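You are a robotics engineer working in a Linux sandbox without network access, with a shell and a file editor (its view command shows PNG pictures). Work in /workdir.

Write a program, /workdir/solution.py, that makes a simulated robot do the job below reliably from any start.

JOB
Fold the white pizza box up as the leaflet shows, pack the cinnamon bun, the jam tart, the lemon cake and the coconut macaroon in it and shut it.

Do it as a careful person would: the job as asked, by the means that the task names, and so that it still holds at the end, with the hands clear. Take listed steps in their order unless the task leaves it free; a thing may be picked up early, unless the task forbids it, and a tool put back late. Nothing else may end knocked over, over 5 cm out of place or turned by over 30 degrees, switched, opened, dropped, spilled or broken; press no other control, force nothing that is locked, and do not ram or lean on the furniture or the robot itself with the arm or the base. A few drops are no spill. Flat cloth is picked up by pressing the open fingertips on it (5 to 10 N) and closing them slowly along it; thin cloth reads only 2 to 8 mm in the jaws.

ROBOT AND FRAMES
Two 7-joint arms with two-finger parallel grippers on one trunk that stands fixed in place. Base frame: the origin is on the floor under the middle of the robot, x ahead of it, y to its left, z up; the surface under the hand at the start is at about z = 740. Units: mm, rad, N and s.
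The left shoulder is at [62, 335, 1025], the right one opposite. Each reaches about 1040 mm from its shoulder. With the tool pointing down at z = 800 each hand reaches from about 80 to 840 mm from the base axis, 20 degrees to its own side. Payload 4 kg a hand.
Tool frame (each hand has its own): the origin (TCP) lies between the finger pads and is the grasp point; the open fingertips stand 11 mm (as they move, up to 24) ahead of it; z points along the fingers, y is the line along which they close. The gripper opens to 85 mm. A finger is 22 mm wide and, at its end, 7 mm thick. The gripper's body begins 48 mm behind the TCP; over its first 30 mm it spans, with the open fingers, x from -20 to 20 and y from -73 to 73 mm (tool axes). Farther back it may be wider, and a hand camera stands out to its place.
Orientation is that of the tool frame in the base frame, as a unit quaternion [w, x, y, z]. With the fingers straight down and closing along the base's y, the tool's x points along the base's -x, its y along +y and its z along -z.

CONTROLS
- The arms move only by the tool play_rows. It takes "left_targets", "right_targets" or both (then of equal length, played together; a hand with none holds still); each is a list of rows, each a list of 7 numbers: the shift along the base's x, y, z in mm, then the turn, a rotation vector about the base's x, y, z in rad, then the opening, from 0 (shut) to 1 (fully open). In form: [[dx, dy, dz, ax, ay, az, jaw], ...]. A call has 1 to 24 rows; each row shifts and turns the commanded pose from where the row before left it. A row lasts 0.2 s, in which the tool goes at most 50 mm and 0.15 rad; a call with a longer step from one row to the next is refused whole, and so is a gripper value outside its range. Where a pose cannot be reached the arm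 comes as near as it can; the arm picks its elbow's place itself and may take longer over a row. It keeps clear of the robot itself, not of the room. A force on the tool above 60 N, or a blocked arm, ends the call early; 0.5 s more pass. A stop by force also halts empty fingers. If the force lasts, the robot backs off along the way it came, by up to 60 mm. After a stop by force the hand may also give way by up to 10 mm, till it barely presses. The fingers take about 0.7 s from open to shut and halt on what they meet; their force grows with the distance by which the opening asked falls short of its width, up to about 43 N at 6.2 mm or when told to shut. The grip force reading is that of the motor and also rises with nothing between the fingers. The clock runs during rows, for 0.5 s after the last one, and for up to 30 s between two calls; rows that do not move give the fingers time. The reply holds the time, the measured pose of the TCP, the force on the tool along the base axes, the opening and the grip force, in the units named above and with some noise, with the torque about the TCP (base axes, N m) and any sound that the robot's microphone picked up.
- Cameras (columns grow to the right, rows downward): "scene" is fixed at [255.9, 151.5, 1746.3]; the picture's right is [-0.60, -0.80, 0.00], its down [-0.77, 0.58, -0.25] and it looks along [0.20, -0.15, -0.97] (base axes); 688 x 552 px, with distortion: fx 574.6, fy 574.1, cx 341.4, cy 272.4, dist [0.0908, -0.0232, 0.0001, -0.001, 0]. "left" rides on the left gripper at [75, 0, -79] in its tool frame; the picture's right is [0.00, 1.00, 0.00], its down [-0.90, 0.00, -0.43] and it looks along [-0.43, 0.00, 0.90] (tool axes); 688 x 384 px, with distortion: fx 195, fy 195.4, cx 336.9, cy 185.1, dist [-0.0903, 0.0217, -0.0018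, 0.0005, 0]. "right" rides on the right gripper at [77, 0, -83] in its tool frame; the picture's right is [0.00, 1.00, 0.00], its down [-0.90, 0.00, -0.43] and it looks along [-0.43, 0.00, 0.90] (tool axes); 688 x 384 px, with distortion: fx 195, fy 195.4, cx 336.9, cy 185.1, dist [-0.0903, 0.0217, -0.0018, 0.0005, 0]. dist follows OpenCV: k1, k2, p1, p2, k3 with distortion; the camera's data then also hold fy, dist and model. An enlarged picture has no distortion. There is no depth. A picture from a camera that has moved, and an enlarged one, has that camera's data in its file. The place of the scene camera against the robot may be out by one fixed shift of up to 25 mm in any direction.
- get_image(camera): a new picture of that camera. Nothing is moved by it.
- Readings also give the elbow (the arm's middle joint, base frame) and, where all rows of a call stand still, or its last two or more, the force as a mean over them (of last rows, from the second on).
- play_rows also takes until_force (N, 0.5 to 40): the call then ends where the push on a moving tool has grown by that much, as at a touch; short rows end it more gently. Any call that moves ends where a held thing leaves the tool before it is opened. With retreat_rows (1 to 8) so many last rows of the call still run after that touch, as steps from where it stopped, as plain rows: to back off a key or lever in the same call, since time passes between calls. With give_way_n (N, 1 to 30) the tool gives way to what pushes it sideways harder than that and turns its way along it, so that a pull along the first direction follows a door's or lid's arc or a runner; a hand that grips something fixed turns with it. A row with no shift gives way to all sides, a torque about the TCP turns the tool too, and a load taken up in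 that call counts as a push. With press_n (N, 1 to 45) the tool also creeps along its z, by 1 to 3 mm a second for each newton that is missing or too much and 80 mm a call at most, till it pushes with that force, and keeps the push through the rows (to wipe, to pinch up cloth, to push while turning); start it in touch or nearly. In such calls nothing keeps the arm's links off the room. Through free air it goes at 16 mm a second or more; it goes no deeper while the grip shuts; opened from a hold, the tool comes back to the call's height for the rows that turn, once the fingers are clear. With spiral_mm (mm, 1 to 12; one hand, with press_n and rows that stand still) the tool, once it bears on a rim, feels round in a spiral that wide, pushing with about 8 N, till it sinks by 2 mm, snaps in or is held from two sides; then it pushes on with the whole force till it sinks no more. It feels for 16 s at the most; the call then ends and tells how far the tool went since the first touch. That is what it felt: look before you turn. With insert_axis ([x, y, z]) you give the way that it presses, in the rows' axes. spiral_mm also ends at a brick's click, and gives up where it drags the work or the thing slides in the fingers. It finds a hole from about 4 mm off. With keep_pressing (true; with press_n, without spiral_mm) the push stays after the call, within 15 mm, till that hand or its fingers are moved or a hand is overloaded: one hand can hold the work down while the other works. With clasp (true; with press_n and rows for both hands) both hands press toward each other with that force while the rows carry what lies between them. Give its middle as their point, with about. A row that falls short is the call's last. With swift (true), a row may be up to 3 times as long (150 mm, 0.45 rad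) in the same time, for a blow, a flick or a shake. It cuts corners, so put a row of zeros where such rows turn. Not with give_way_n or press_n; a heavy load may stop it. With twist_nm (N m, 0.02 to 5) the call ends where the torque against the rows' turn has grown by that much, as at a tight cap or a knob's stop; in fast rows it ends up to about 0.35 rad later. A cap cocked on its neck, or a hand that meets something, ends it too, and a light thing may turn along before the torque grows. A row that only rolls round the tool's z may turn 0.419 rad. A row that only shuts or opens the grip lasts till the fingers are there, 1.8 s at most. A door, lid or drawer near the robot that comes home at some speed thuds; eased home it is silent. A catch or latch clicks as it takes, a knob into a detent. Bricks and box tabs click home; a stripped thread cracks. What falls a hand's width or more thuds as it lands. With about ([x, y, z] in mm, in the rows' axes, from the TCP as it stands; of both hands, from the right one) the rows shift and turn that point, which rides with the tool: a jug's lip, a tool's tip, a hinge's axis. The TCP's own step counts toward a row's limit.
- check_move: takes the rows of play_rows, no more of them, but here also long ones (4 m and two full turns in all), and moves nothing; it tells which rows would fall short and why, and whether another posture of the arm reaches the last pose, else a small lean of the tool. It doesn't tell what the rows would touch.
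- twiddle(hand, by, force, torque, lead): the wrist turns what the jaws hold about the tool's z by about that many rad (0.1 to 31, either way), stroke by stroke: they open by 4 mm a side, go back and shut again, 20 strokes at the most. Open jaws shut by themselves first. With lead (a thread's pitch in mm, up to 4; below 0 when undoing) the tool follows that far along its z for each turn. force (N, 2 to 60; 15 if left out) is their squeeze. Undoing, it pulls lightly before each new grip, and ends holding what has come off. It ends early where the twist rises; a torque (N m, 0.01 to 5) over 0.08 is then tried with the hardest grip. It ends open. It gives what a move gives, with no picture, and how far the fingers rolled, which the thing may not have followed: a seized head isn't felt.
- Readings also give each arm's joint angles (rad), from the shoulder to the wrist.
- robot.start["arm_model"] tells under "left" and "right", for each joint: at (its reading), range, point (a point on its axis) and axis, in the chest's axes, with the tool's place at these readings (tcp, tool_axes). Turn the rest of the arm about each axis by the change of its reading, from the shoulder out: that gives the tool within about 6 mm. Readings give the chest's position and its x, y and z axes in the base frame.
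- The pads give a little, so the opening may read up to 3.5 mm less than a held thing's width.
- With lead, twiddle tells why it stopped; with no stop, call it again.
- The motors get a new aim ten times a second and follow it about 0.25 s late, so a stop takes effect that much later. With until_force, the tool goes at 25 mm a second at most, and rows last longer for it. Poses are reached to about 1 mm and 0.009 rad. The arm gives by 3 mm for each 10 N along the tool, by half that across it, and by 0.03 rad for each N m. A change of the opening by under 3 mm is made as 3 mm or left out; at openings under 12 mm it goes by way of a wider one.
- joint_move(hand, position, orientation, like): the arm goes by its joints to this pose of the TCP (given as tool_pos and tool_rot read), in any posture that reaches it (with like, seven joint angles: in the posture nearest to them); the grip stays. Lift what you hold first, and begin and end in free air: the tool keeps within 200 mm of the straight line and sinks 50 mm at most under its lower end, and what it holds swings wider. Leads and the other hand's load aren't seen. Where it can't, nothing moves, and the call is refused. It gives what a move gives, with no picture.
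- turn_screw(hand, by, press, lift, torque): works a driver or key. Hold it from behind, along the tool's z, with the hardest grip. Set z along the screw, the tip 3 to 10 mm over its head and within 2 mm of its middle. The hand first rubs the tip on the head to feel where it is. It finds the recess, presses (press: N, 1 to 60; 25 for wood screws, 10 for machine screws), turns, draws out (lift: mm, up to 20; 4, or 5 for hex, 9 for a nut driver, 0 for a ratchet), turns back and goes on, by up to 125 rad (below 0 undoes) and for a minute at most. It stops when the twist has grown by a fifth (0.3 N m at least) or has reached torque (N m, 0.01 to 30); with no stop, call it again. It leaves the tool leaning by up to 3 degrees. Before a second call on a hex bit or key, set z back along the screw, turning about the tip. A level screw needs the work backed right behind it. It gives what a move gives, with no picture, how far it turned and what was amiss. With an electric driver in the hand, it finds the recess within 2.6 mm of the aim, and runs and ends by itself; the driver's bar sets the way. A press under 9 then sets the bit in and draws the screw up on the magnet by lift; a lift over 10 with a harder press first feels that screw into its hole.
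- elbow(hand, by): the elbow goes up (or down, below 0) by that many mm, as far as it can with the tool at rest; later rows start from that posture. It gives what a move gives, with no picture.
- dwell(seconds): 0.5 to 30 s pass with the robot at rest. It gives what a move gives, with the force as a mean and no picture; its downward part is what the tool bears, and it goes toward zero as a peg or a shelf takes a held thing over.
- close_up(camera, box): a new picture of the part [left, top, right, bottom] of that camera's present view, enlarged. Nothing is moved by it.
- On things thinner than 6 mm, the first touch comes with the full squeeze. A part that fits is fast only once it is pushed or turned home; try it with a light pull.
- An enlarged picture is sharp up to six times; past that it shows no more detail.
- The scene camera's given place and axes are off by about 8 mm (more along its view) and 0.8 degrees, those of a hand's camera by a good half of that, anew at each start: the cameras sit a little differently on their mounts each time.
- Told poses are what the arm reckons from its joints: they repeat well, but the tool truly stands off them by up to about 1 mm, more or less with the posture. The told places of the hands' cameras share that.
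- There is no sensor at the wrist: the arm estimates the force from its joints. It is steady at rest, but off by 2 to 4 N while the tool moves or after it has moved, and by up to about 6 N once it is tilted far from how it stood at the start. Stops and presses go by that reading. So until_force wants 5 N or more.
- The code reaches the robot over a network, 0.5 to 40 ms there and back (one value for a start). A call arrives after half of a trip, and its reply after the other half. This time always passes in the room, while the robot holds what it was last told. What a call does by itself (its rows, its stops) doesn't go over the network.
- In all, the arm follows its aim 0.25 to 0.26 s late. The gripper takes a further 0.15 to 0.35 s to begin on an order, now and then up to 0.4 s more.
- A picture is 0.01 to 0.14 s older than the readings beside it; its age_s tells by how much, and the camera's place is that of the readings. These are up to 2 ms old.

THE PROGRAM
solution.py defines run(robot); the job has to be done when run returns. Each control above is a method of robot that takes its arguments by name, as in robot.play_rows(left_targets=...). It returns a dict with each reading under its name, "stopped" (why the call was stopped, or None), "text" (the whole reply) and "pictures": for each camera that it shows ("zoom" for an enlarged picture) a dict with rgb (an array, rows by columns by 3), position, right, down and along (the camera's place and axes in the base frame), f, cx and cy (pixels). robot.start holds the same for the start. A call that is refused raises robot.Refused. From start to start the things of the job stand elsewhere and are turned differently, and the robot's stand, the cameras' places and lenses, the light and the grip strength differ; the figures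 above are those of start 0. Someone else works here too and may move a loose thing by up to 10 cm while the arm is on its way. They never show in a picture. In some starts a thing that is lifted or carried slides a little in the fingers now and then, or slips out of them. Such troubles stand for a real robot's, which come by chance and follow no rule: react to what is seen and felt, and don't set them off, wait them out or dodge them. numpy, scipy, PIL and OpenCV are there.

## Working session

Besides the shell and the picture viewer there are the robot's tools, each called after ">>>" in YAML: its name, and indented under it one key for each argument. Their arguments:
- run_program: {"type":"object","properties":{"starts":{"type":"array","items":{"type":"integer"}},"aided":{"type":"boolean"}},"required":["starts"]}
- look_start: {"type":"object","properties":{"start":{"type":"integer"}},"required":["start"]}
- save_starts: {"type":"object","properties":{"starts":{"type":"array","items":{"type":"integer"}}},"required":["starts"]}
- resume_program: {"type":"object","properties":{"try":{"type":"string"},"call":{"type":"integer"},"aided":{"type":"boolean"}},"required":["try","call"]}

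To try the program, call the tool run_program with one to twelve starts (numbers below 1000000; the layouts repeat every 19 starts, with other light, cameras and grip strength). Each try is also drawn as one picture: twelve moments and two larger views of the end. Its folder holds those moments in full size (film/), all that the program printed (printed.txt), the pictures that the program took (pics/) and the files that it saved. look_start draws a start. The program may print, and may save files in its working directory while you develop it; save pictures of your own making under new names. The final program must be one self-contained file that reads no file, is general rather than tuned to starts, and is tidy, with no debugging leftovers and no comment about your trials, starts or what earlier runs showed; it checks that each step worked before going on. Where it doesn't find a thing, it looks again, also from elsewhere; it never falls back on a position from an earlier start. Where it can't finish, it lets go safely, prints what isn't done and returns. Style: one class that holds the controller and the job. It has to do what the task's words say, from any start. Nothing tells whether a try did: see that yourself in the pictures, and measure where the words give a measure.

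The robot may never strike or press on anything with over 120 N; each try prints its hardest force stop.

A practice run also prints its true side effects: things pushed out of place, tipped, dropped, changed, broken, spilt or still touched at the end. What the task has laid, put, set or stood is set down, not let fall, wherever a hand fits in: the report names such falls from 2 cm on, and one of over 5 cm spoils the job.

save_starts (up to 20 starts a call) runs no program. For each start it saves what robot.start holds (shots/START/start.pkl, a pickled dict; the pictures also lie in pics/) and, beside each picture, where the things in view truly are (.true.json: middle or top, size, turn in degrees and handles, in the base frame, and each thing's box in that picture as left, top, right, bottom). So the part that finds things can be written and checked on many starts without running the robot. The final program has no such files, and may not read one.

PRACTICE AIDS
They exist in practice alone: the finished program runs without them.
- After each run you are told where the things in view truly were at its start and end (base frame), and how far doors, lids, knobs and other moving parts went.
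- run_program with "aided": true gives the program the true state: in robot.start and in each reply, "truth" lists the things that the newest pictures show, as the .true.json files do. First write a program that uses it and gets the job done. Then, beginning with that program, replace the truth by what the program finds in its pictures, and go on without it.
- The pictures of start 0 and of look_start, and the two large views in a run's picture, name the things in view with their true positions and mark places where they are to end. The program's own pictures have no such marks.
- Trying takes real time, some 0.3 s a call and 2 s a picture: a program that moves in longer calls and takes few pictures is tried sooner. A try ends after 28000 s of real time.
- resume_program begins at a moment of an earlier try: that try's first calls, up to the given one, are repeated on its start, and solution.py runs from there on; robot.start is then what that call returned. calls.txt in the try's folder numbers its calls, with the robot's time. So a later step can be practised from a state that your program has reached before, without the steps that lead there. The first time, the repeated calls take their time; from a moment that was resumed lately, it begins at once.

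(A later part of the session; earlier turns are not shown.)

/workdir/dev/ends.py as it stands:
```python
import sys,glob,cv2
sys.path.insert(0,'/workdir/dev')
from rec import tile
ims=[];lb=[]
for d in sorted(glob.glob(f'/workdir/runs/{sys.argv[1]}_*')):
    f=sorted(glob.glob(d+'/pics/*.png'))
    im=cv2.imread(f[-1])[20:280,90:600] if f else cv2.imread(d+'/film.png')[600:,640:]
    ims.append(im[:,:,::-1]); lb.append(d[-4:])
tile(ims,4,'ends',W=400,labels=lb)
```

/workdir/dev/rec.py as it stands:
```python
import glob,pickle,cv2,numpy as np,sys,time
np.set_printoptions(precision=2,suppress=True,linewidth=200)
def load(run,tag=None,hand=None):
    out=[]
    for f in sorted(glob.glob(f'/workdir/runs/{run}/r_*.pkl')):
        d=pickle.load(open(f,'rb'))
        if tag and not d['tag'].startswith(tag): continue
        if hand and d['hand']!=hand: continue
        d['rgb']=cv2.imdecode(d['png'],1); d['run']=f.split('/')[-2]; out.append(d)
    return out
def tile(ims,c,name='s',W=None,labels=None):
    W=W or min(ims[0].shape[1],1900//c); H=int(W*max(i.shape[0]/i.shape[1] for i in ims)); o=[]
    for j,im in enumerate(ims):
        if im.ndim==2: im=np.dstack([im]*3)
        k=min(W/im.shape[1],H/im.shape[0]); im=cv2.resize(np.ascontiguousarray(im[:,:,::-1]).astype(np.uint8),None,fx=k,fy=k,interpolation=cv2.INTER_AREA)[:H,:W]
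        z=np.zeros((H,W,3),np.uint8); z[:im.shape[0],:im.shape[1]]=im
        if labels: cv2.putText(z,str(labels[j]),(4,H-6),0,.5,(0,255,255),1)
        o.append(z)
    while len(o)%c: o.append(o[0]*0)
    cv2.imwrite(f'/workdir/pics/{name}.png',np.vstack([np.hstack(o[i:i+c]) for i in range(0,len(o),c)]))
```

>>> run_program:
  starts: [5016,5017,5018,5019,5020,5021,5022,5023,5024]

```text
start 5016: the program ran to its end; ended at 932 s after 532 calls; force stops 0; side effects: none; picture: runs/101_start5016/film.png
truly, at the start (base frame, mm): white pizza box middle [530.0, -80.0, 741.0], turned 164.0 degrees; cinnamon bun middle [423.0, 157.0, 759.0], turned 9.0 degrees; white pizza box inside top [529.0, -82.0, 743.0], turned 164.0 degrees; jam tart middle [506.0, 171.0, 759.0], turned 89.0 degrees; lemon cake middle [410.0, 240.0, 760.0], turned 169.0 degrees; coconut macaroon middle [492.0, 253.0, 761.0], turned -111.0 degrees; small cake board middle [458.0, 205.0, 744.0], turned -171.0 degrees; white pizza box right side middle [432.0, -53.0, 741.0], turned to -0.0 degrees (shut 90.0, open 0.0); white pizza box right back ear middle [404.0, -155.0, 741.0], turned to 0.0 degrees (shut 90.0, open 0.0); white pizza box back wall middle [501.0, -183.0, 741.0], turned to -0.0 degrees (shut 90.0, open 0.0); white pizza box right front ear middle [462.0, 51.0, 741.0], turned to -0.0 degrees (shut 90.0, open 0.0); white pizza box front wall middle [558.0, 22.0, 741.0], turned to -0.0 degrees (shut 90.0, open 0.0); white pizza box wall top middle [566.0, 49.0, 741.0], turned to -0.0 degrees (shut 90.0, open 0.0); white pizza box left side middle [627.0, -108.0, 741.0], turned to -0.0 degrees (shut 90.0, open 0.0); white pizza box right lid wing middle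 [385.0, -258.0, 741.0], turned to 0.0 degrees (shut 90.0, open 0.0); white pizza box left back ear middle [598.0, -209.0, 741.0], turned to 0.0 degrees (shut 90.0, open 0.0)
truly, at the end (base frame, mm): white pizza box middle [508.0, -61.0, 741.0], turned -179.0 degrees; cinnamon bun middle [537.0, -89.0, 753.0], turned 9.0 degrees; white pizza box inside top [508.0, -62.0, 743.0], turned -179.0 degrees; jam tart middle [478.0, -34.0, 753.0], turned 90.0 degrees; lemon cake middle [482.0, -90.0, 754.0], turned 169.0 degrees; coconut macaroon middle [534.0, -33.0, 755.0], turned -111.0 degrees; small cake board middle [458.0, 205.0, 744.0], turned -171.0 degrees; white pizza box right back ear middle [461.0, -139.0, 766.0], turned to 90.8 degrees (shut 90.0, open 0.0); white pizza box back wall middle [510.0, -143.0, 766.0], turned to 87.5 degrees (shut 90.0, open 0.0)
truly, parts that move: white pizza box right side turns from 90 (shut) to 0 (open) degrees: -0 at the start, -0 to 160.4 on the way, 90.3 at the end; white pizza box right back ear turns from 90 (shut) to 0 (open) degrees: 0 at the start, -77 to 161.4 on the way, 90.8 at the end; white pizza box back wall turns from 90 (shut) to 0 (open) degrees: -0 at the start, -0.5 to 90.5 on the way, 87.5 at the end; white pizza box right front ear turns from 90 (shut) to 0 (open) degrees: -0 at the start, -77 to 147 on the way, 89.6 at the end; white pizza box front wall turns from 90 (shut) to 0 (open) degrees: -0 at the start, -0 to 91.1 on the way, 89.4 at the end; white pizza box wall top turns from 90 (shut) to 0 (open) degrees: -0 at the start, -0 to 98.4 on the way, 87.8 at the end; white pizza box left side turns from 90 (shut) to 0 (open) degrees: -0 at the start, -0 to 159.2 on the way, 90.2 at the end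; white pizza box right lid wing turns from 90 (shut) to 0 (open) degrees: 0 at the start, 0 to 160.9 on the way, 94 at the end
The box is folded, packed and shut.

start 5017: the program ran to its end; ended at 935 s after 528 calls; force stops 0; side effects: none; picture: runs/101_start5017/film.png
truly, at the start (base frame, mm): white pizza box middle [403.0, -196.0, 741.0], turned -173.0 degrees; cinnamon bun middle [508.0, 32.0, 759.0], turned 8.0 degrees; white pizza box inside top [404.0, -198.0, 743.0], turned -173.0 degrees; jam tart middle [591.0, 43.0, 759.0], turned 88.0 degrees; lemon cake middle [497.0, 115.0, 760.0], turned 168.0 degrees; coconut macaroon middle [580.0, 126.0, 761.0], turned -112.0 degrees; white pizza box left side middle [504.0, -184.0, 741.0], turned to -0.0 degrees (shut 90.0, open 0.0); white pizza box left back ear middle [516.0, -289.0, 741.0], turned to 0.0 degrees (shut 90.0, open 0.0); white pizza box left front ear middle [491.0, -78.0, 741.0], turned to -0.0 degrees (shut 90.0, open 0.0); white pizza box back wall middle [416.0, -302.0, 741.0], turned to -0.0 degrees (shut 90.0, open 0.0); white pizza box front wall middle [391.0, -91.0, 741.0], turned to -0.0 degrees (shut 90.0, open 0.0); white pizza box wall top middle [387.0, -63.0, 741.0], turned to -0.0 degrees (shut 90.0, open 0.0); white pizza box inner wall middle [384.0, -36.0, 741.0], turned to 0.0 degrees (shut 90.0, open 0.0); small cake board middle [544.0, 79.0, 744.0], turned -172.0 degrees; white pizza box right side middle [303.0, -209.0, 741.0], turned to 0.0 degrees (shut 90.0, open 0.0); white pizza box left lid wing middle [519.0, -394.0, 741.0], turned to 0.0 degrees (shut 90.0, open 0.0)
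truly, at the end (base frame, mm): white pizza box middle [510.0, -145.0, 741.0], turned -178.0 degrees; cinnamon bun middle [539.0, -172.0, 753.0], turned 19.0 degrees; white pizza box inside top [510.0, -147.0, 743.0], turned -178.0 degrees; jam tart middle [480.0, -119.0, 753.0], turned 98.0 degrees; lemon cake middle [484.0, -178.0, 754.0], turned -180.0 degrees; coconut macaroon middle [537.0, -120.0, 755.0], turned -100.0 degrees; white pizza box right back ear middle [464.0, -224.0, 766.0], turned to 93.6 degrees (shut 90.0, open 0.0); white pizza box back wall middle [513.0, -228.0, 766.0], turned to 87.8 degrees (shut 90.0, open 0.0); white pizza box left back ear middle [562.0, -220.0, 766.0], turned to 93.7 degrees (shut 90.0, open 0.0); white pizza box right lid wing middle [440.0, -151.0, 773.0], turned to 94.8 degrees (shut 90.0, open 0.0); white pizza box lid middle [511.0, -152.0, 791.0], turned to 91.5 degrees (shut 90.0, open 0.0); white pizza box right side middle [434.0, -148.0, 766.0], turned to 90.0 degrees (shut 90.0, open 0.0)
truly, parts that move: white pizza box left side turns from 90 (shut) to 0 (open) degrees: -0 at the start, -0 to 160.1 on the way, 90 at the end; white pizza box left back ear turns from 90 (shut) to 0 (open) degrees: 0 at the start, -76.1 to 166.2 on the way, 93.7 at the end; white pizza box left front ear turns from 90 (shut) to 0 (open) degrees: -0 at the start, -76.2 to 146.3 on the way, 89.6 at the end; white pizza box back wall turns from 90 (shut) to 0 (open) degrees: -0 at the start, -0.6 to 90.7 on the way, 87.8 at the end; white pizza box front wall turns from 90 (shut) to 0 (open) degrees: -0 at the start, -0 to 91 on the way, 89.4 at the end; white pizza box wall top turns from 90 (shut) to 0 (open) degrees: -0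 at the start, -0 to 98.3 on the way, 92.1 at the end; white pizza box inner wall turns from 90 (shut) to 0 (open) degrees: 0 at the start, -1.9 to 108.6 on the way, 87.1 at the end; white pizza box right side turns from 90 (shut) to 0 (open) degrees: 0 at the start, 0 to 159.7 on the way, 90 at the end
The box is folded, packed and shut.

start 5018: the program ran to its end; ended at 924 s after 523 calls; force stops 0; side effects: none; picture: runs/101_start5018/film.png
truly, at the start (base frame, mm): white pizza box middle [507.0, -249.0, 741.0], turned -168.0 degrees; cinnamon bun middle [438.0, 136.0, 759.0], turned -15.0 degrees; white pizza box inside top [507.0, -251.0, 743.0], turned -168.0 degrees; jam tart middle [519.0, 115.0, 759.0], turned 65.0 degrees; lemon cake middle [459.0, 218.0, 760.0], turned 145.0 degrees; coconut macaroon middle [540.0, 196.0, 761.0], turned -135.0 degrees; small cake board middle [489.0, 166.0, 744.0], turned 165.0 degrees; white pizza box front wall middle [484.0, -145.0, 741.0], turned to -0.0 degrees (shut 90.0, open 0.0); white pizza box right side middle [408.0, -271.0, 741.0], turned to -0.0 degrees (shut 90.0, open 0.0); white pizza box wall top middle [478.0, -118.0, 741.0], turned to -0.0 degrees (shut 90.0, open 0.0); white pizza box left side middle [606.0, -228.0, 741.0], turned to -0.0 degrees (shut 90.0, open 0.0); white pizza box right front ear middle [385.0, -166.0, 741.0], turned to -0.0 degrees (shut 90.0, open 0.0); white pizza box back wall middle [529.0, -353.0, 741.0], turned to -0.0 degrees (shut 90.0, open 0.0); white pizza box left front ear middle [583.0, -123.0, 741.0], turned to -0.0 degrees (shut 90.0, open 0.0); white pizza box inner wall middle [472.0, -91.0, 741.0], turned to 0.0 degrees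 (shut 90.0, open 0.0); white pizza box right back ear middle [430.0, -374.0, 741.0], turned to 0.0 degrees (shut 90.0, open 0.0)
truly, at the end (base frame, mm): white pizza box middle [486.0, -57.0, 741.0], turned -180.0 degrees; cinnamon bun middle [514.0, -86.0, 753.0], turned -15.0 degrees; white pizza box inside top [486.0, -59.0, 743.0], turned -180.0 degrees; jam tart middle [459.0, -32.0, 753.0], turned 65.0 degrees; lemon cake middle [459.0, -88.0, 754.0], turned 150.0 degrees; coconut macaroon middle [513.0, -32.0, 755.0], turned -134.0 degrees; small cake board middle [489.0, 166.0, 744.0], turned 165.0 degrees; white pizza box right back ear middle [438.0, -136.0, 766.0], turned to 90.1 degrees (shut 90.0, open 0.0); white pizza box back wall middle [487.0, -140.0, 766.0], turned to 87.4 degrees (shut 90.0, open 0.0)
truly, parts that move: white pizza box front wall turns from 90 (shut) to 0 (open) degrees: -0 at the start, -0 to 91 on the way, 89.4 at the end; white pizza box right side turns from 90 (shut) to 0 (open) degrees: -0 at the start, -0 to 160.4 on the way, 90.3 at the end; white pizza box wall top turns from 90 (shut) to 0 (open) degrees: -0 at the start, -2.2 to 98.5 on the way, 92 at the end; white pizza box left side turns from 90 (shut) to 0 (open) degrees: -0 at the start, -0 to 159.1 on the way, 90.2 at the end; white pizza box right front ear turns from 90 (shut) to 0 (open) degrees: -0 at the start, -77.1 to 146.2 on the way, 89.6 at the end; white pizza box back wall turns from 90 (shut) to 0 (open) degrees: -0 at the start, -0.2 to 90.5 on the way, 87.4 at the end; white pizza box left front ear turns from 90 (shut) to 0 (open) degrees: -0 at the start, -72.7 to 147.6 on the way, 89.6 at the end; white pizza box inner wall turns from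 90 (shut) to 0 (open) degrees: 0 at the start, 0 to 109.3 on the way, 87.1 at the end
The box is folded, packed and shut.

start 5019: the program ran to its end; ended at 974 s after 527 calls; force stops 0; side effects: none; picture: runs/101_start5019/film.png
truly, at the start (base frame, mm): white pizza box middle [499.0, -277.0, 741.0], turned 177.0 degrees; cinnamon bun middle [423.0, 219.0, 759.0], turned -113.0 degrees; white pizza box inside top [499.0, -279.0, 743.0], turned 177.0 degrees; jam tart middle [391.0, 142.0, 759.0], turned -33.0 degrees; lemon cake middle [501.0, 187.0, 760.0], turned 47.0 degrees; coconut macaroon middle [468.0, 109.0, 761.0], turned 127.0 degrees; white pizza box front wall middle [505.0, -171.0, 742.0], turned to 0.0 degrees (shut 90.0, open 0.0); white pizza box wall top middle [506.0, -144.0, 742.0], turned to -0.0 degrees (shut 90.0, open 0.0); white pizza box inner wall middle [508.0, -116.0, 742.0], turned to -0.0 degrees (shut 90.0, open 0.0); white pizza box left front ear middle [606.0, -176.0, 741.0], turned to -0.0 degrees (shut 90.0, open 0.0); pizza box leaflet middle [730.0, -207.0, 873.0], turned -94.0 degrees; white pizza box right front ear middle [404.0, -165.0, 742.0], turned to 0.0 degrees (shut 90.0, open 0.0); white pizza box left side middle [600.0, -283.0, 741.0], turned to -0.0 degrees (shut 90.0, open 0.0); white pizza box right side middle [398.0, -272.0, 741.0], turned to 0.0 degrees (shut 90.0, open 0.0); white pizza box back wall middle [493.0, -384.0, 742.0], turned to 0.3 degrees (shut 90.0, open 0.0); small cake board middle [446.0, 164.0, 744.0], turned 67.0 degrees
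truly, at the end (base frame, mm): white pizza box middle [382.0, -246.0, 741.0], turned -166.0 degrees; cinnamon bun middle [416.0, -270.0, 753.0], turned -112.0 degrees; white pizza box inside top [382.0, -248.0, 743.0], turned -166.0 degrees; jam tart middle [349.0, -228.0, 753.0], turned -32.0 degrees; lemon cake middle [363.0, -282.0, 754.0], turned 44.0 degrees; coconut macaroon middle [404.0, -214.0, 755.0], turned 127.0 degrees; white pizza box back wall middle [401.0, -327.0, 766.0], turned to 87.4 degrees (shut 90.0, open 0.0); white pizza box right back ear middle [353.0, -333.0, 766.0], turned to 90.9 degrees (shut 90.0, open 0.0); white pizza box left back ear middle [448.0, -310.0, 766.0], turned to 90.8 degrees (shut 90.0, open 0.0); white pizza box lid middle [384.0, -253.0, 793.0], turned to 91.0 degrees (shut 90.0, open 0.0); white pizza box right lid wing middle [314.0, -266.0, 774.0], turned to 93.9 degrees (shut 90.0, open 0.0); white pizza box right side middle [308.0, -264.0, 766.0], turned to 90.3 degrees (shut 90.0, open 0.0); white pizza box left lid wing middle [451.0, -233.0, 774.0], turned to 94.6 degrees (shut 90.0, open 0.0); white pizza box left side middle [456.0, -228.0, 766.0], turned to 90.3 degrees (shut 90.0, open 0.0); white pizza box wall top middle [364.0, -170.0, 791.0], turned to 83.7 degrees (shut 90.0, open 0.0); small red t-shirt middle [671.0, -596.0, 769.0], its own corners (two of the hem, then the upper outer ends) [[594.0, -606.0, 741.0], [667.0, -597.0, 741.0], [723.0, -699.0, 741.0], [609.0, -527.0, 747.0]], the middle of its top edge [758.0, -619.0, 745.0], 22% lying open
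truly, parts that move: white pizza box front wall turns from 90 (shut) to 0 (open) degrees: 0 at the start, 0 to 91.2 on the way, 89.4 at the end; white pizza box wall top turns from 90 (shut) to 0 (open) degrees: -0 at the start, -0 to 98.5 on the way, 83.7 at the end; white pizza box inner wall turns from 90 (shut) to 0 (open) degrees: -0 at the start, -4.6 to 108.9 on the way, 95.5 at the end; white pizza box left front ear turns from 90 (shut) to 0 (open) degrees: -0 at the start, -74.8 to 146.9 on the way, 89.6 at the end; white pizza box right front ear turns from 90 (shut) to 0 (open) degrees: 0 at the start, -76.2 to 147.5 on the way, 89.6 at the end; white pizza box left side turns from 90 (shut) to 0 (open) degrees: -0 at the start, -0 to 159.7 on the way, 90.3 at the end; white pizza box right side turns from 90 (shut) to 0 (open) degrees: 0 at the start, 0 to 160.1 on the way, 90.3 at the end; white pizza box back wall turns from 90 (shut) to 0 (open) degrees: 0.3 at the start, -0.2 to 90.6 on the way, 87.4 at the end
The box is folded, packed and shut.

start 5020: the program ran to its end; ended at 961 s after 531 calls; force stops 0; side effects: none; picture: runs/101_start5020/film.png
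truly, at the start (base frame, mm): white pizza box middle [498.0, -174.0, 741.0], turned -167.0 degrees; cinnamon bun middle [625.0, 137.0, 759.0], turned 125.0 degrees; white pizza box inside top [499.0, -176.0, 743.0], turned -167.0 degrees; jam tart middle [577.0, 206.0, 759.0], turned -155.0 degrees; lemon cake middle [557.0, 89.0, 760.0], turned -75.0 degrees; coconut macaroon middle [508.0, 157.0, 761.0], turned 5.0 degrees; white pizza box back wall middle [522.0, -278.0, 741.0], turned to -0.0 degrees (shut 90.0, open 0.0); white pizza box right back ear middle [423.0, -299.0, 741.0], turned to 0.0 degrees (shut 90.0, open 0.0); white pizza box right side middle [400.0, -196.0, 741.0], turned to -0.0 degrees (shut 90.0, open 0.0); white pizza box left back ear middle [620.0, -255.0, 741.0], turned to 0.0 degrees (shut 90.0, open 0.0); white pizza box left side middle [597.0, -152.0, 741.0], turned to -0.0 degrees (shut 90.0, open 0.0); white pizza box lid middle [544.0, -376.0, 741.0], turned to 0.0 degrees (shut 90.0, open 0.0); white pizza box front wall middle [475.0, -70.0, 741.0], turned to -0.0 degrees (shut 90.0, open 0.0); white pizza box right lid wing middle [456.0, -399.0, 741.0], turned to 0.0 degrees (shut 90.0, open 0.0); white pizza box right front ear middle [376.0, -91.0, 741.0], turned to -0.0 degrees (shut 90.0, open 0.0); small cake board middle [567.0, 147.0, 744.0], turned -55.0 degrees
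truly, at the end (base frame, mm): white pizza box middle [505.0, -70.0, 741.0], turned -179.0 degrees; cinnamon bun middle [535.0, -98.0, 753.0], turned 124.0 degrees; white pizza box inside top [505.0, -71.0, 743.0], turned -179.0 degrees; jam tart middle [476.0, -44.0, 753.0], turned -154.0 degrees; lemon cake middle [479.0, -99.0, 754.0], turned -75.0 degrees; coconut macaroon middle [532.0, -42.0, 755.0], turned 4.0 degrees; white pizza box right back ear middle [458.0, -149.0, 766.0], turned to 89.4 degrees (shut 90.0, open 0.0); white pizza box back wall middle [507.0, -152.0, 766.0], turned to 87.4 degrees (shut 90.0, open 0.0)
truly, parts that move: white pizza box back wall turns from 90 (shut) to 0 (open) degrees: -0 at the start, -0.2 to 90.5 on the way, 87.4 at the end; white pizza box right back ear turns from 90 (shut) to 0 (open) degrees: 0 at the start, -75.3 to 162 on the way, 89.4 at the end; white pizza box right side turns from 90 (shut) to 0 (open) degrees: -0 at the start, -0 to 159.9 on the way, 90.1 at the end; white pizza box left back ear turns from 90 (shut) to 0 (open) degrees: 0 at the start, -75.5 to 161.7 on the way, 89.5 at the end; white pizza box left side turns from 90 (shut) to 0 (open) degrees: -0 at the start, -0 to 160 on the way, 90.1 at the end; white pizza box lid turns from 90 (shut) to 0 (open) degrees: 0 at the start, -1.5 to 91.8 on the way, 91.8 at the end; white pizza box front wall turns from 90 (shut) to 0 (open) degrees: -0 at the start, -0 to 91.1 on the way, 89.5 at the end; white pizza box right lid wing turns from 90 (shut) to 0 (open) degrees: 0 at the start, 0 to 161.9 on the way, 94.6 at the end
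The box is folded, packed and shut.

start 5021: the program ran to its end; ended at 943 s after 522 calls; force stops 0; side effects: none; picture: runs/101_start5021/film.png
truly, at the start (base frame, mm): white pizza box middle [417.0, -92.0, 741.0], turned 160.0 degrees; cinnamon bun middle [390.0, 277.0, 759.0], turned 28.0 degrees; white pizza box inside top [417.0, -93.0, 743.0], turned 160.0 degrees; jam tart middle [464.0, 316.0, 759.0], turned 108.0 degrees; lemon cake middle [351.0, 351.0, 760.0], turned -172.0 degrees; coconut macaroon middle [425.0, 390.0, 761.0], turned -92.0 degrees; white pizza box right front ear middle [360.0, 44.0, 741.0], turned to -0.0 degrees (shut 90.0, open 0.0); white pizza box front wall middle [454.0, 8.0, 741.0], turned to -0.0 degrees (shut 90.0, open 0.0); white pizza box right side middle [323.0, -57.0, 741.0], turned to -0.0 degrees (shut 90.0, open 0.0); white pizza box wall top middle [464.0, 34.0, 741.0], turned to -0.0 degrees (shut 90.0, open 0.0); white pizza box inner wall middle [473.0, 60.0, 741.0], turned to 0.0 degrees (shut 90.0, open 0.0); small cake board middle [408.0, 333.0, 744.0], turned -152.0 degrees; white pizza box left front ear middle [549.0, -26.0, 741.0], turned to -0.0 degrees (shut 90.0, open 0.0); white pizza box right back ear middle [286.0, -156.0, 741.0], turned to 0.0 degrees (shut 90.0, open 0.0); white pizza box left side middle [512.0, -127.0, 741.0], turned to -0.0 degrees (shut 90.0, open 0.0); white pizza box back wall middle [381.0, -191.0, 741.0], turned to -0.0 degrees (shut 90.0, open 0.0)
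truly, at the end (base frame, mm): white pizza box middle [418.0, 106.0, 741.0], turned 178.0 degrees; cinnamon bun middle [444.0, 75.0, 753.0], turned 28.0 degrees; white pizza box inside top [418.0, 104.0, 743.0], turned 178.0 degrees; jam tart middle [391.0, 133.0, 753.0], turned 108.0 degrees; lemon cake middle [389.0, 79.0, 754.0], turned -172.0 degrees; coconut macaroon middle [444.0, 131.0, 755.0], turned -92.0 degrees; small cake board middle [408.0, 333.0, 744.0], turned -152.0 degrees; small red t-shirt middle [673.0, -450.0, 772.0], its own corners (two of the hem, then the upper outer ends) [[594.0, -455.0, 741.0], [666.0, -447.0, 741.0], [722.0, -549.0, 741.0], [618.0, -374.0, 741.0]], the middle of its top edge [757.0, -473.0, 745.0], 20% lying open; white pizza box wall top middle [421.0, 184.0, 791.0], turned to 90.0 degrees (shut 90.0, open 0.0); white pizza box front wall middle [421.0, 187.0, 766.0], turned to 89.4 degrees (shut 90.0, open 0.0); white pizza box lid flap middle [420.0, 176.0, 773.0], turned to 88.0 degrees (shut 90.0, open 0.0); white pizza box inner wall middle [421.0, 180.0, 766.0], turned to 89.2 degrees (shut 90.0, open 0.0); white pizza box left front ear middle [468.0, 182.0, 766.0], turned to 89.6 degrees (shut 90.0, open 0.0); white pizza box lid middle [417.0, 99.0, 792.0], turned to 91.5 degrees (shut 90.0, open 0.0)
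truly, parts that move: white pizza box right front ear turns from 90 (shut) to 0 (open) degrees: -0 at the start, -77 to 147.1 on the way, 89.6 at the end; white pizza box front wall turns from 90 (shut) to 0 (open) degrees: -0 at the start, -0.1 to 91.1 on the way, 89.4 at the end; white pizza box right side turns from 90 (shut) to 0 (open) degrees: -0 at the start, -0 to 160.4 on the way, 90.1 at the end; white pizza box wall top turns from 90 (shut) to 0 (open) degrees: -0 at the start, -2 to 97.7 on the way, 90 at the end; white pizza box inner wall turns from 90 (shut) to 0 (open) degrees: 0 at the start, 0 to 109.2 on the way, 89.2 at the end; white pizza box left front ear turns from 90 (shut) to 0 (open) degrees: -0 at the start, -74 to 147.9 on the way, 89.6 at the end; white pizza box right back ear turns from 90 (shut) to 0 (open) degrees: 0 at the start, -77 to 160.7 on the way, 91.2 at the end; white pizza box left side turns from 90 (shut) to 0 (open) degrees: -0 at the start, -0 to 159.5 on the way, 90.1 at the end
The box is folded, packed and shut.

start 5022: the program ran to its end; ended at 927 s after 511 calls; force stops 0; side effects: none; picture: runs/101_start5022/film.png
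truly, at the start (base frame, mm): white pizza box middle [588.0, -57.0, 741.0], turned 166.0 degrees; cinnamon bun middle [502.0, 245.0, 759.0], turned 13.0 degrees; white pizza box inside top [587.0, -59.0, 743.0], turned 166.0 degrees; jam tart middle [584.0, 264.0, 759.0], turned 93.0 degrees; lemon cake middle [483.0, 327.0, 760.0], turned 173.0 degrees; coconut macaroon middle [565.0, 346.0, 761.0], turned -107.0 degrees; small cake board middle [533.0, 296.0, 744.0], turned -167.0 degrees; white pizza box right side middle [489.0, -33.0, 741.0], turned to -0.0 degrees (shut 90.0, open 0.0); white pizza box right back ear middle [465.0, -136.0, 741.0], turned to 0.0 degrees (shut 90.0, open 0.0); white pizza box back wall middle [563.0, -160.0, 741.0], turned to -0.0 degrees (shut 90.0, open 0.0); white pizza box right front ear middle [515.0, 71.0, 741.0], turned to -0.0 degrees (shut 90.0, open 0.0); white pizza box right lid wing middle [450.0, -240.0, 741.0], turned to 0.0 degrees (shut 90.0, open 0.0); white pizza box lid middle [539.0, -258.0, 741.0], turned to 0.0 degrees (shut 90.0, open 0.0); white pizza box front wall middle [613.0, 46.0, 741.0], turned to -0.0 degrees (shut 90.0, open 0.0); white pizza box wall top middle [619.0, 73.0, 741.0], turned to -0.0 degrees (shut 90.0, open 0.0); white pizza box left side middle [686.0, -81.0, 741.0], turned to -0.0 degrees (shut 90.0, open 0.0)
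truly, at the end (base frame, mm): white pizza box middle [514.0, -49.0, 741.0], turned -179.0 degrees; cinnamon bun middle [542.0, -80.0, 753.0], turned 13.0 degrees; white pizza box inside top [514.0, -51.0, 743.0], turned -179.0 degrees; jam tart middle [486.0, -24.0, 753.0], turned 93.0 degrees; lemon cake middle [486.0, -81.0, 754.0], turned 173.0 degrees; coconut macaroon middle [542.0, -22.0, 755.0], turned -107.0 degrees; small cake board middle [533.0, 296.0, 744.0], turned -167.0 degrees; white pizza box right back ear middle [466.0, -127.0, 766.0], turned to 91.4 degrees (shut 90.0, open 0.0)
truly, parts that move: white pizza box right side turns from 90 (shut) to 0 (open) degrees: -0 at the start, -0 to 160.3 on the way, 90.2 at the end; white pizza box right back ear turns from 90 (shut) to 0 (open) degrees: 0 at the start, -76.6 to 161.9 on the way, 91.4 at the end; white pizza box back wall turns from 90 (shut) to 0 (open) degrees: -0 at the start, -0.3 to 90.6 on the way, 87.7 at the end; white pizza box right front ear turns from 90 (shut) to 0 (open) degrees: -0 at the start, -76.6 to 147.8 on the way, 89.6 at the end; white pizza box right lid wing turns from 90 (shut) to 0 (open) degrees: 0 at the start, 0 to 161.6 on the way, 94.4 at the end; white pizza box lid turns from 90 (shut) to 0 (open) degrees: 0 at the start, -1.5 to 92.2 on the way, 92.2 at the end; white pizza box front wall turns from 90 (shut) to 0 (open) degrees: -0 at the start, -0 to 91.1 on the way, 89.4 at the end; white pizza box wall top turns from 90 (shut) to 0 (open) degrees: -0 at the start, -0 to 98.2 on the way, 85.6 at the end
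The box is folded, packed and shut.

start 5023: the program ran to its end; ended at 950 s after 523 calls; force stops 0; side effects: none; picture: runs/101_start5023/film.png
truly, at the start (base frame, mm): white pizza box middle [369.0, -206.0, 741.0], turned -146.0 degrees; cinnamon bun middle [333.0, 201.0, 759.0], turned -98.0 degrees; white pizza box inside top [370.0, -208.0, 743.0], turned -146.0 degrees; jam tart middle [321.0, 117.0, 759.0], turned -18.0 degrees; lemon cake middle [417.0, 189.0, 760.0], turned 62.0 degrees; coconut macaroon middle [404.0, 105.0, 761.0], turned 142.0 degrees; small cake board middle [369.0, 153.0, 744.0], turned 82.0 degrees; white pizza box left side middle [453.0, -150.0, 741.0], turned to -0.0 degrees (shut 90.0, open 0.0); white pizza box left front ear middle [393.0, -61.0, 741.0], turned to -0.0 degrees (shut 90.0, open 0.0); white pizza box left back ear middle [511.0, -238.0, 741.0], turned to 0.0 degrees (shut 90.0, open 0.0); white pizza box front wall middle [310.0, -118.0, 741.0], turned to -0.0 degrees (shut 90.0, open 0.0); white pizza box wall top middle [294.0, -95.0, 741.0], turned to -0.0 degrees (shut 90.0, open 0.0); white pizza box back wall middle [427.0, -295.0, 741.0], turned to -0.0 degrees (shut 90.0, open 0.0); white pizza box inner wall middle [279.0, -72.0, 741.0], turned to 0.0 degrees (shut 90.0, open 0.0); pizza box leaflet middle [729.0, -184.0, 873.0], turned -93.0 degrees; white pizza box right side middle [284.0, -262.0, 741.0], turned to -0.0 degrees (shut 90.0, open 0.0)
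truly, at the end (base frame, mm): white pizza box middle [391.0, -234.0, 741.0], turned -166.0 degrees; cinnamon bun middle [426.0, -258.0, 753.0], turned -98.0 degrees; white pizza box inside top [391.0, -236.0, 743.0], turned -166.0 degrees; jam tart middle [357.0, -217.0, 753.0], turned -17.0 degrees; lemon cake middle [371.0, -271.0, 754.0], turned 62.0 degrees; coconut macaroon middle [413.0, -202.0, 755.0], turned 141.0 degrees; white pizza box right back ear middle [362.0, -322.0, 766.0], turned to 91.1 degrees (shut 90.0, open 0.0); white pizza box back wall middle [411.0, -315.0, 766.0], turned to 87.4 degrees (shut 90.0, open 0.0); white pizza box left back ear middle [457.0, -298.0, 766.0], turned to 91.1 degrees (shut 90.0, open 0.0); white pizza box lid middle [392.0, -241.0, 793.0], turned to 90.6 degrees (shut 90.0, open 0.0); white pizza box right lid wing middle [323.0, -255.0, 774.0], turned to 94.5 degrees (shut 90.0, open 0.0); white pizza box right side middle [317.0, -253.0, 766.0], turned to 90.2 degrees (shut 90.0, open 0.0); white pizza box left lid wing middle [460.0, -221.0, 774.0], turned to 94.8 degrees (shut 90.0, open 0.0); white pizza box left side middle [465.0, -216.0, 766.0], turned to 90.2 degrees (shut 90.0, open 0.0); small red t-shirt middle [673.0, -551.0, 772.0], its own corners (two of the hem, then the upper outer ends) [[594.0, -555.0, 741.0], [666.0, -547.0, 741.0], [722.0, -649.0, 741.0], [618.0, -474.0, 741.0]], the middle of its top edge [757.0, -573.0, 745.0], 20% lying open; white pizza box wall top middle [372.0, -158.0, 791.0], turned to 84.7 degrees (shut 90.0, open 0.0)
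truly, parts that move: white pizza box left side turns from 90 (shut) to 0 (open) degrees: -0 at the start, -0 to 159.2 on the way, 90.2 at the end; white pizza box left front ear turns from 90 (shut) to 0 (open) degrees: -0 at the start, -73.1 to 150.3 on the way, 89.6 at the end; white pizza box left back ear turns from 90 (shut) to 0 (open) degrees: 0 at the start, -73.1 to 162.2 on the way, 91.1 at the end; white pizza box front wall turns from 90 (shut) to 0 (open) degrees: -0 at the start, -0 to 91.1 on the way, 89.4 at the end; white pizza box wall top turns from 90 (shut) to 0 (open) degrees: -0 at the start, -0 to 98.4 on the way, 84.7 at the end; white pizza box back wall turns from 90 (shut) to 0 (open) degrees: -0 at the start, -0.1 to 90.6 on the way, 87.4 at the end; white pizza box inner wall turns from 90 (shut) to 0 (open) degrees: 0 at the start, -2.3 to 109.1 on the way, 94.4 at the end; white pizza box right side turns from 90 (shut) to 0 (open) degrees: -0 at the start, -0 to 160.3 on the way, 90.2 at the end
The box is folded, packed and shut.

start 5024: the program ran to its end; ended at 966 s after 537 calls; force stops 0; side effects: none; picture: runs/101_start5024/film.png
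truly, at the start (base frame, mm): white pizza box middle [619.0, -272.0, 741.0], turned 158.0 degrees; cinnamon bun middle [530.0, 26.0, 759.0], turned 48.0 degrees; white pizza box inside top [619.0, -274.0, 743.0], turned 158.0 degrees; jam tart middle [587.0, 88.0, 759.0], turned 128.0 degrees; lemon cake middle [468.0, 82.0, 760.0], turned -152.0 degrees; coconut macaroon middle [524.0, 144.0, 761.0], turned -72.0 degrees; white pizza box right side middle [525.0, -235.0, 741.0], turned to -0.0 degrees (shut 90.0, open 0.0); white pizza box right back ear middle [487.0, -333.0, 741.0], turned to 0.0 degrees (shut 90.0, open 0.0); white pizza box right front ear middle [565.0, -135.0, 741.0], turned to -0.0 degrees (shut 90.0, open 0.0); small cake board middle [527.0, 85.0, 744.0], turned -132.0 degrees; white pizza box back wall middle [580.0, -371.0, 741.0], turned to -0.0 degrees (shut 90.0, open 0.0); white pizza box front wall middle [659.0, -173.0, 741.0], turned to -0.0 degrees (shut 90.0, open 0.0); white pizza box wall top middle [669.0, -147.0, 741.0], turned to -0.0 degrees (shut 90.0, open 0.0); white pizza box right lid wing middle [457.0, -434.0, 741.0], turned to 0.0 degrees (shut 90.0, open 0.0); white pizza box inner wall middle [679.0, -122.0, 741.0], turned to 0.0 degrees (shut 90.0, open 0.0); white pizza box left side middle [714.0, -309.0, 741.0], turned to -0.0 degrees (shut 90.0, open 0.0)
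truly, at the end (base frame, mm): white pizza box middle [510.0, -144.0, 741.0], turned -170.0 degrees; cinnamon bun middle [542.0, -169.0, 753.0], turned 48.0 degrees; white pizza box inside top [510.0, -146.0, 743.0], turned -170.0 degrees; jam tart middle [477.0, -123.0, 753.0], turned 129.0 degrees; lemon cake middle [488.0, -179.0, 754.0], turned -152.0 degrees; coconut macaroon middle [531.0, -114.0, 755.0], turned -73.0 degrees; white pizza box right back ear middle [475.0, -229.0, 766.0], turned to 90.5 degrees (shut 90.0, open 0.0); white pizza box back wall middle [524.0, -226.0, 766.0], turned to 87.4 degrees (shut 90.0, open 0.0); white pizza box right lid wing middle [441.0, -159.0, 774.0], turned to 94.4 degrees (shut 90.0, open 0.0); white pizza box left back ear middle [571.0, -213.0, 766.0], turned to 90.5 degrees (shut 90.0, open 0.0); white pizza box right side middle [434.0, -157.0, 766.0], turned to 90.1 degrees (shut 90.0, open 0.0); white pizza box lid middle [511.0, -151.0, 792.0], turned to 91.2 degrees (shut 90.0, open 0.0)
truly, parts that move: white pizza box right side turns from 90 (shut) to 0 (open) degrees: -0 at the start, -0 to 160 on the way, 90.1 at the end; white pizza box right back ear turns from 90 (shut) to 0 (open) degrees: 0 at the start, -75.6 to 163 on the way, 90.5 at the end; white pizza box right front ear turns from 90 (shut) to 0 (open) degrees: -0 at the start, -75.7 to 146.7 on the way, 89.6 at the end; white pizza box back wall turns from 90 (shut) to 0 (open) degrees: -0 at the start, -0.3 to 90.6 on the way, 87.4 at the end; white pizza box front wall turns from 90 (shut) to 0 (open) degrees: -0 at the start, -0 to 91.1 on the way, 89.4 at the end; white pizza box wall top turns from 90 (shut) to 0 (open) degrees: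 -0 at the start, -2 to 98.2 on the way, 83.8 at the end; white pizza box right lid wing turns from 90 (shut) to 0 (open) degrees: 0 at the start, 0 to 161.6 on the way, 94.4 at the end; white pizza box inner wall turns from 90 (shut) to 0 (open) degrees: 0 at the start, 0 to 109.3 on the way, 95.4 at the end
The box is folded, packed and shut.
```

```bash
cd /workdir && python3 dev/ends.py 101 && cp pics/ends.png pics/ends101.png
```

```text
(no output)
```

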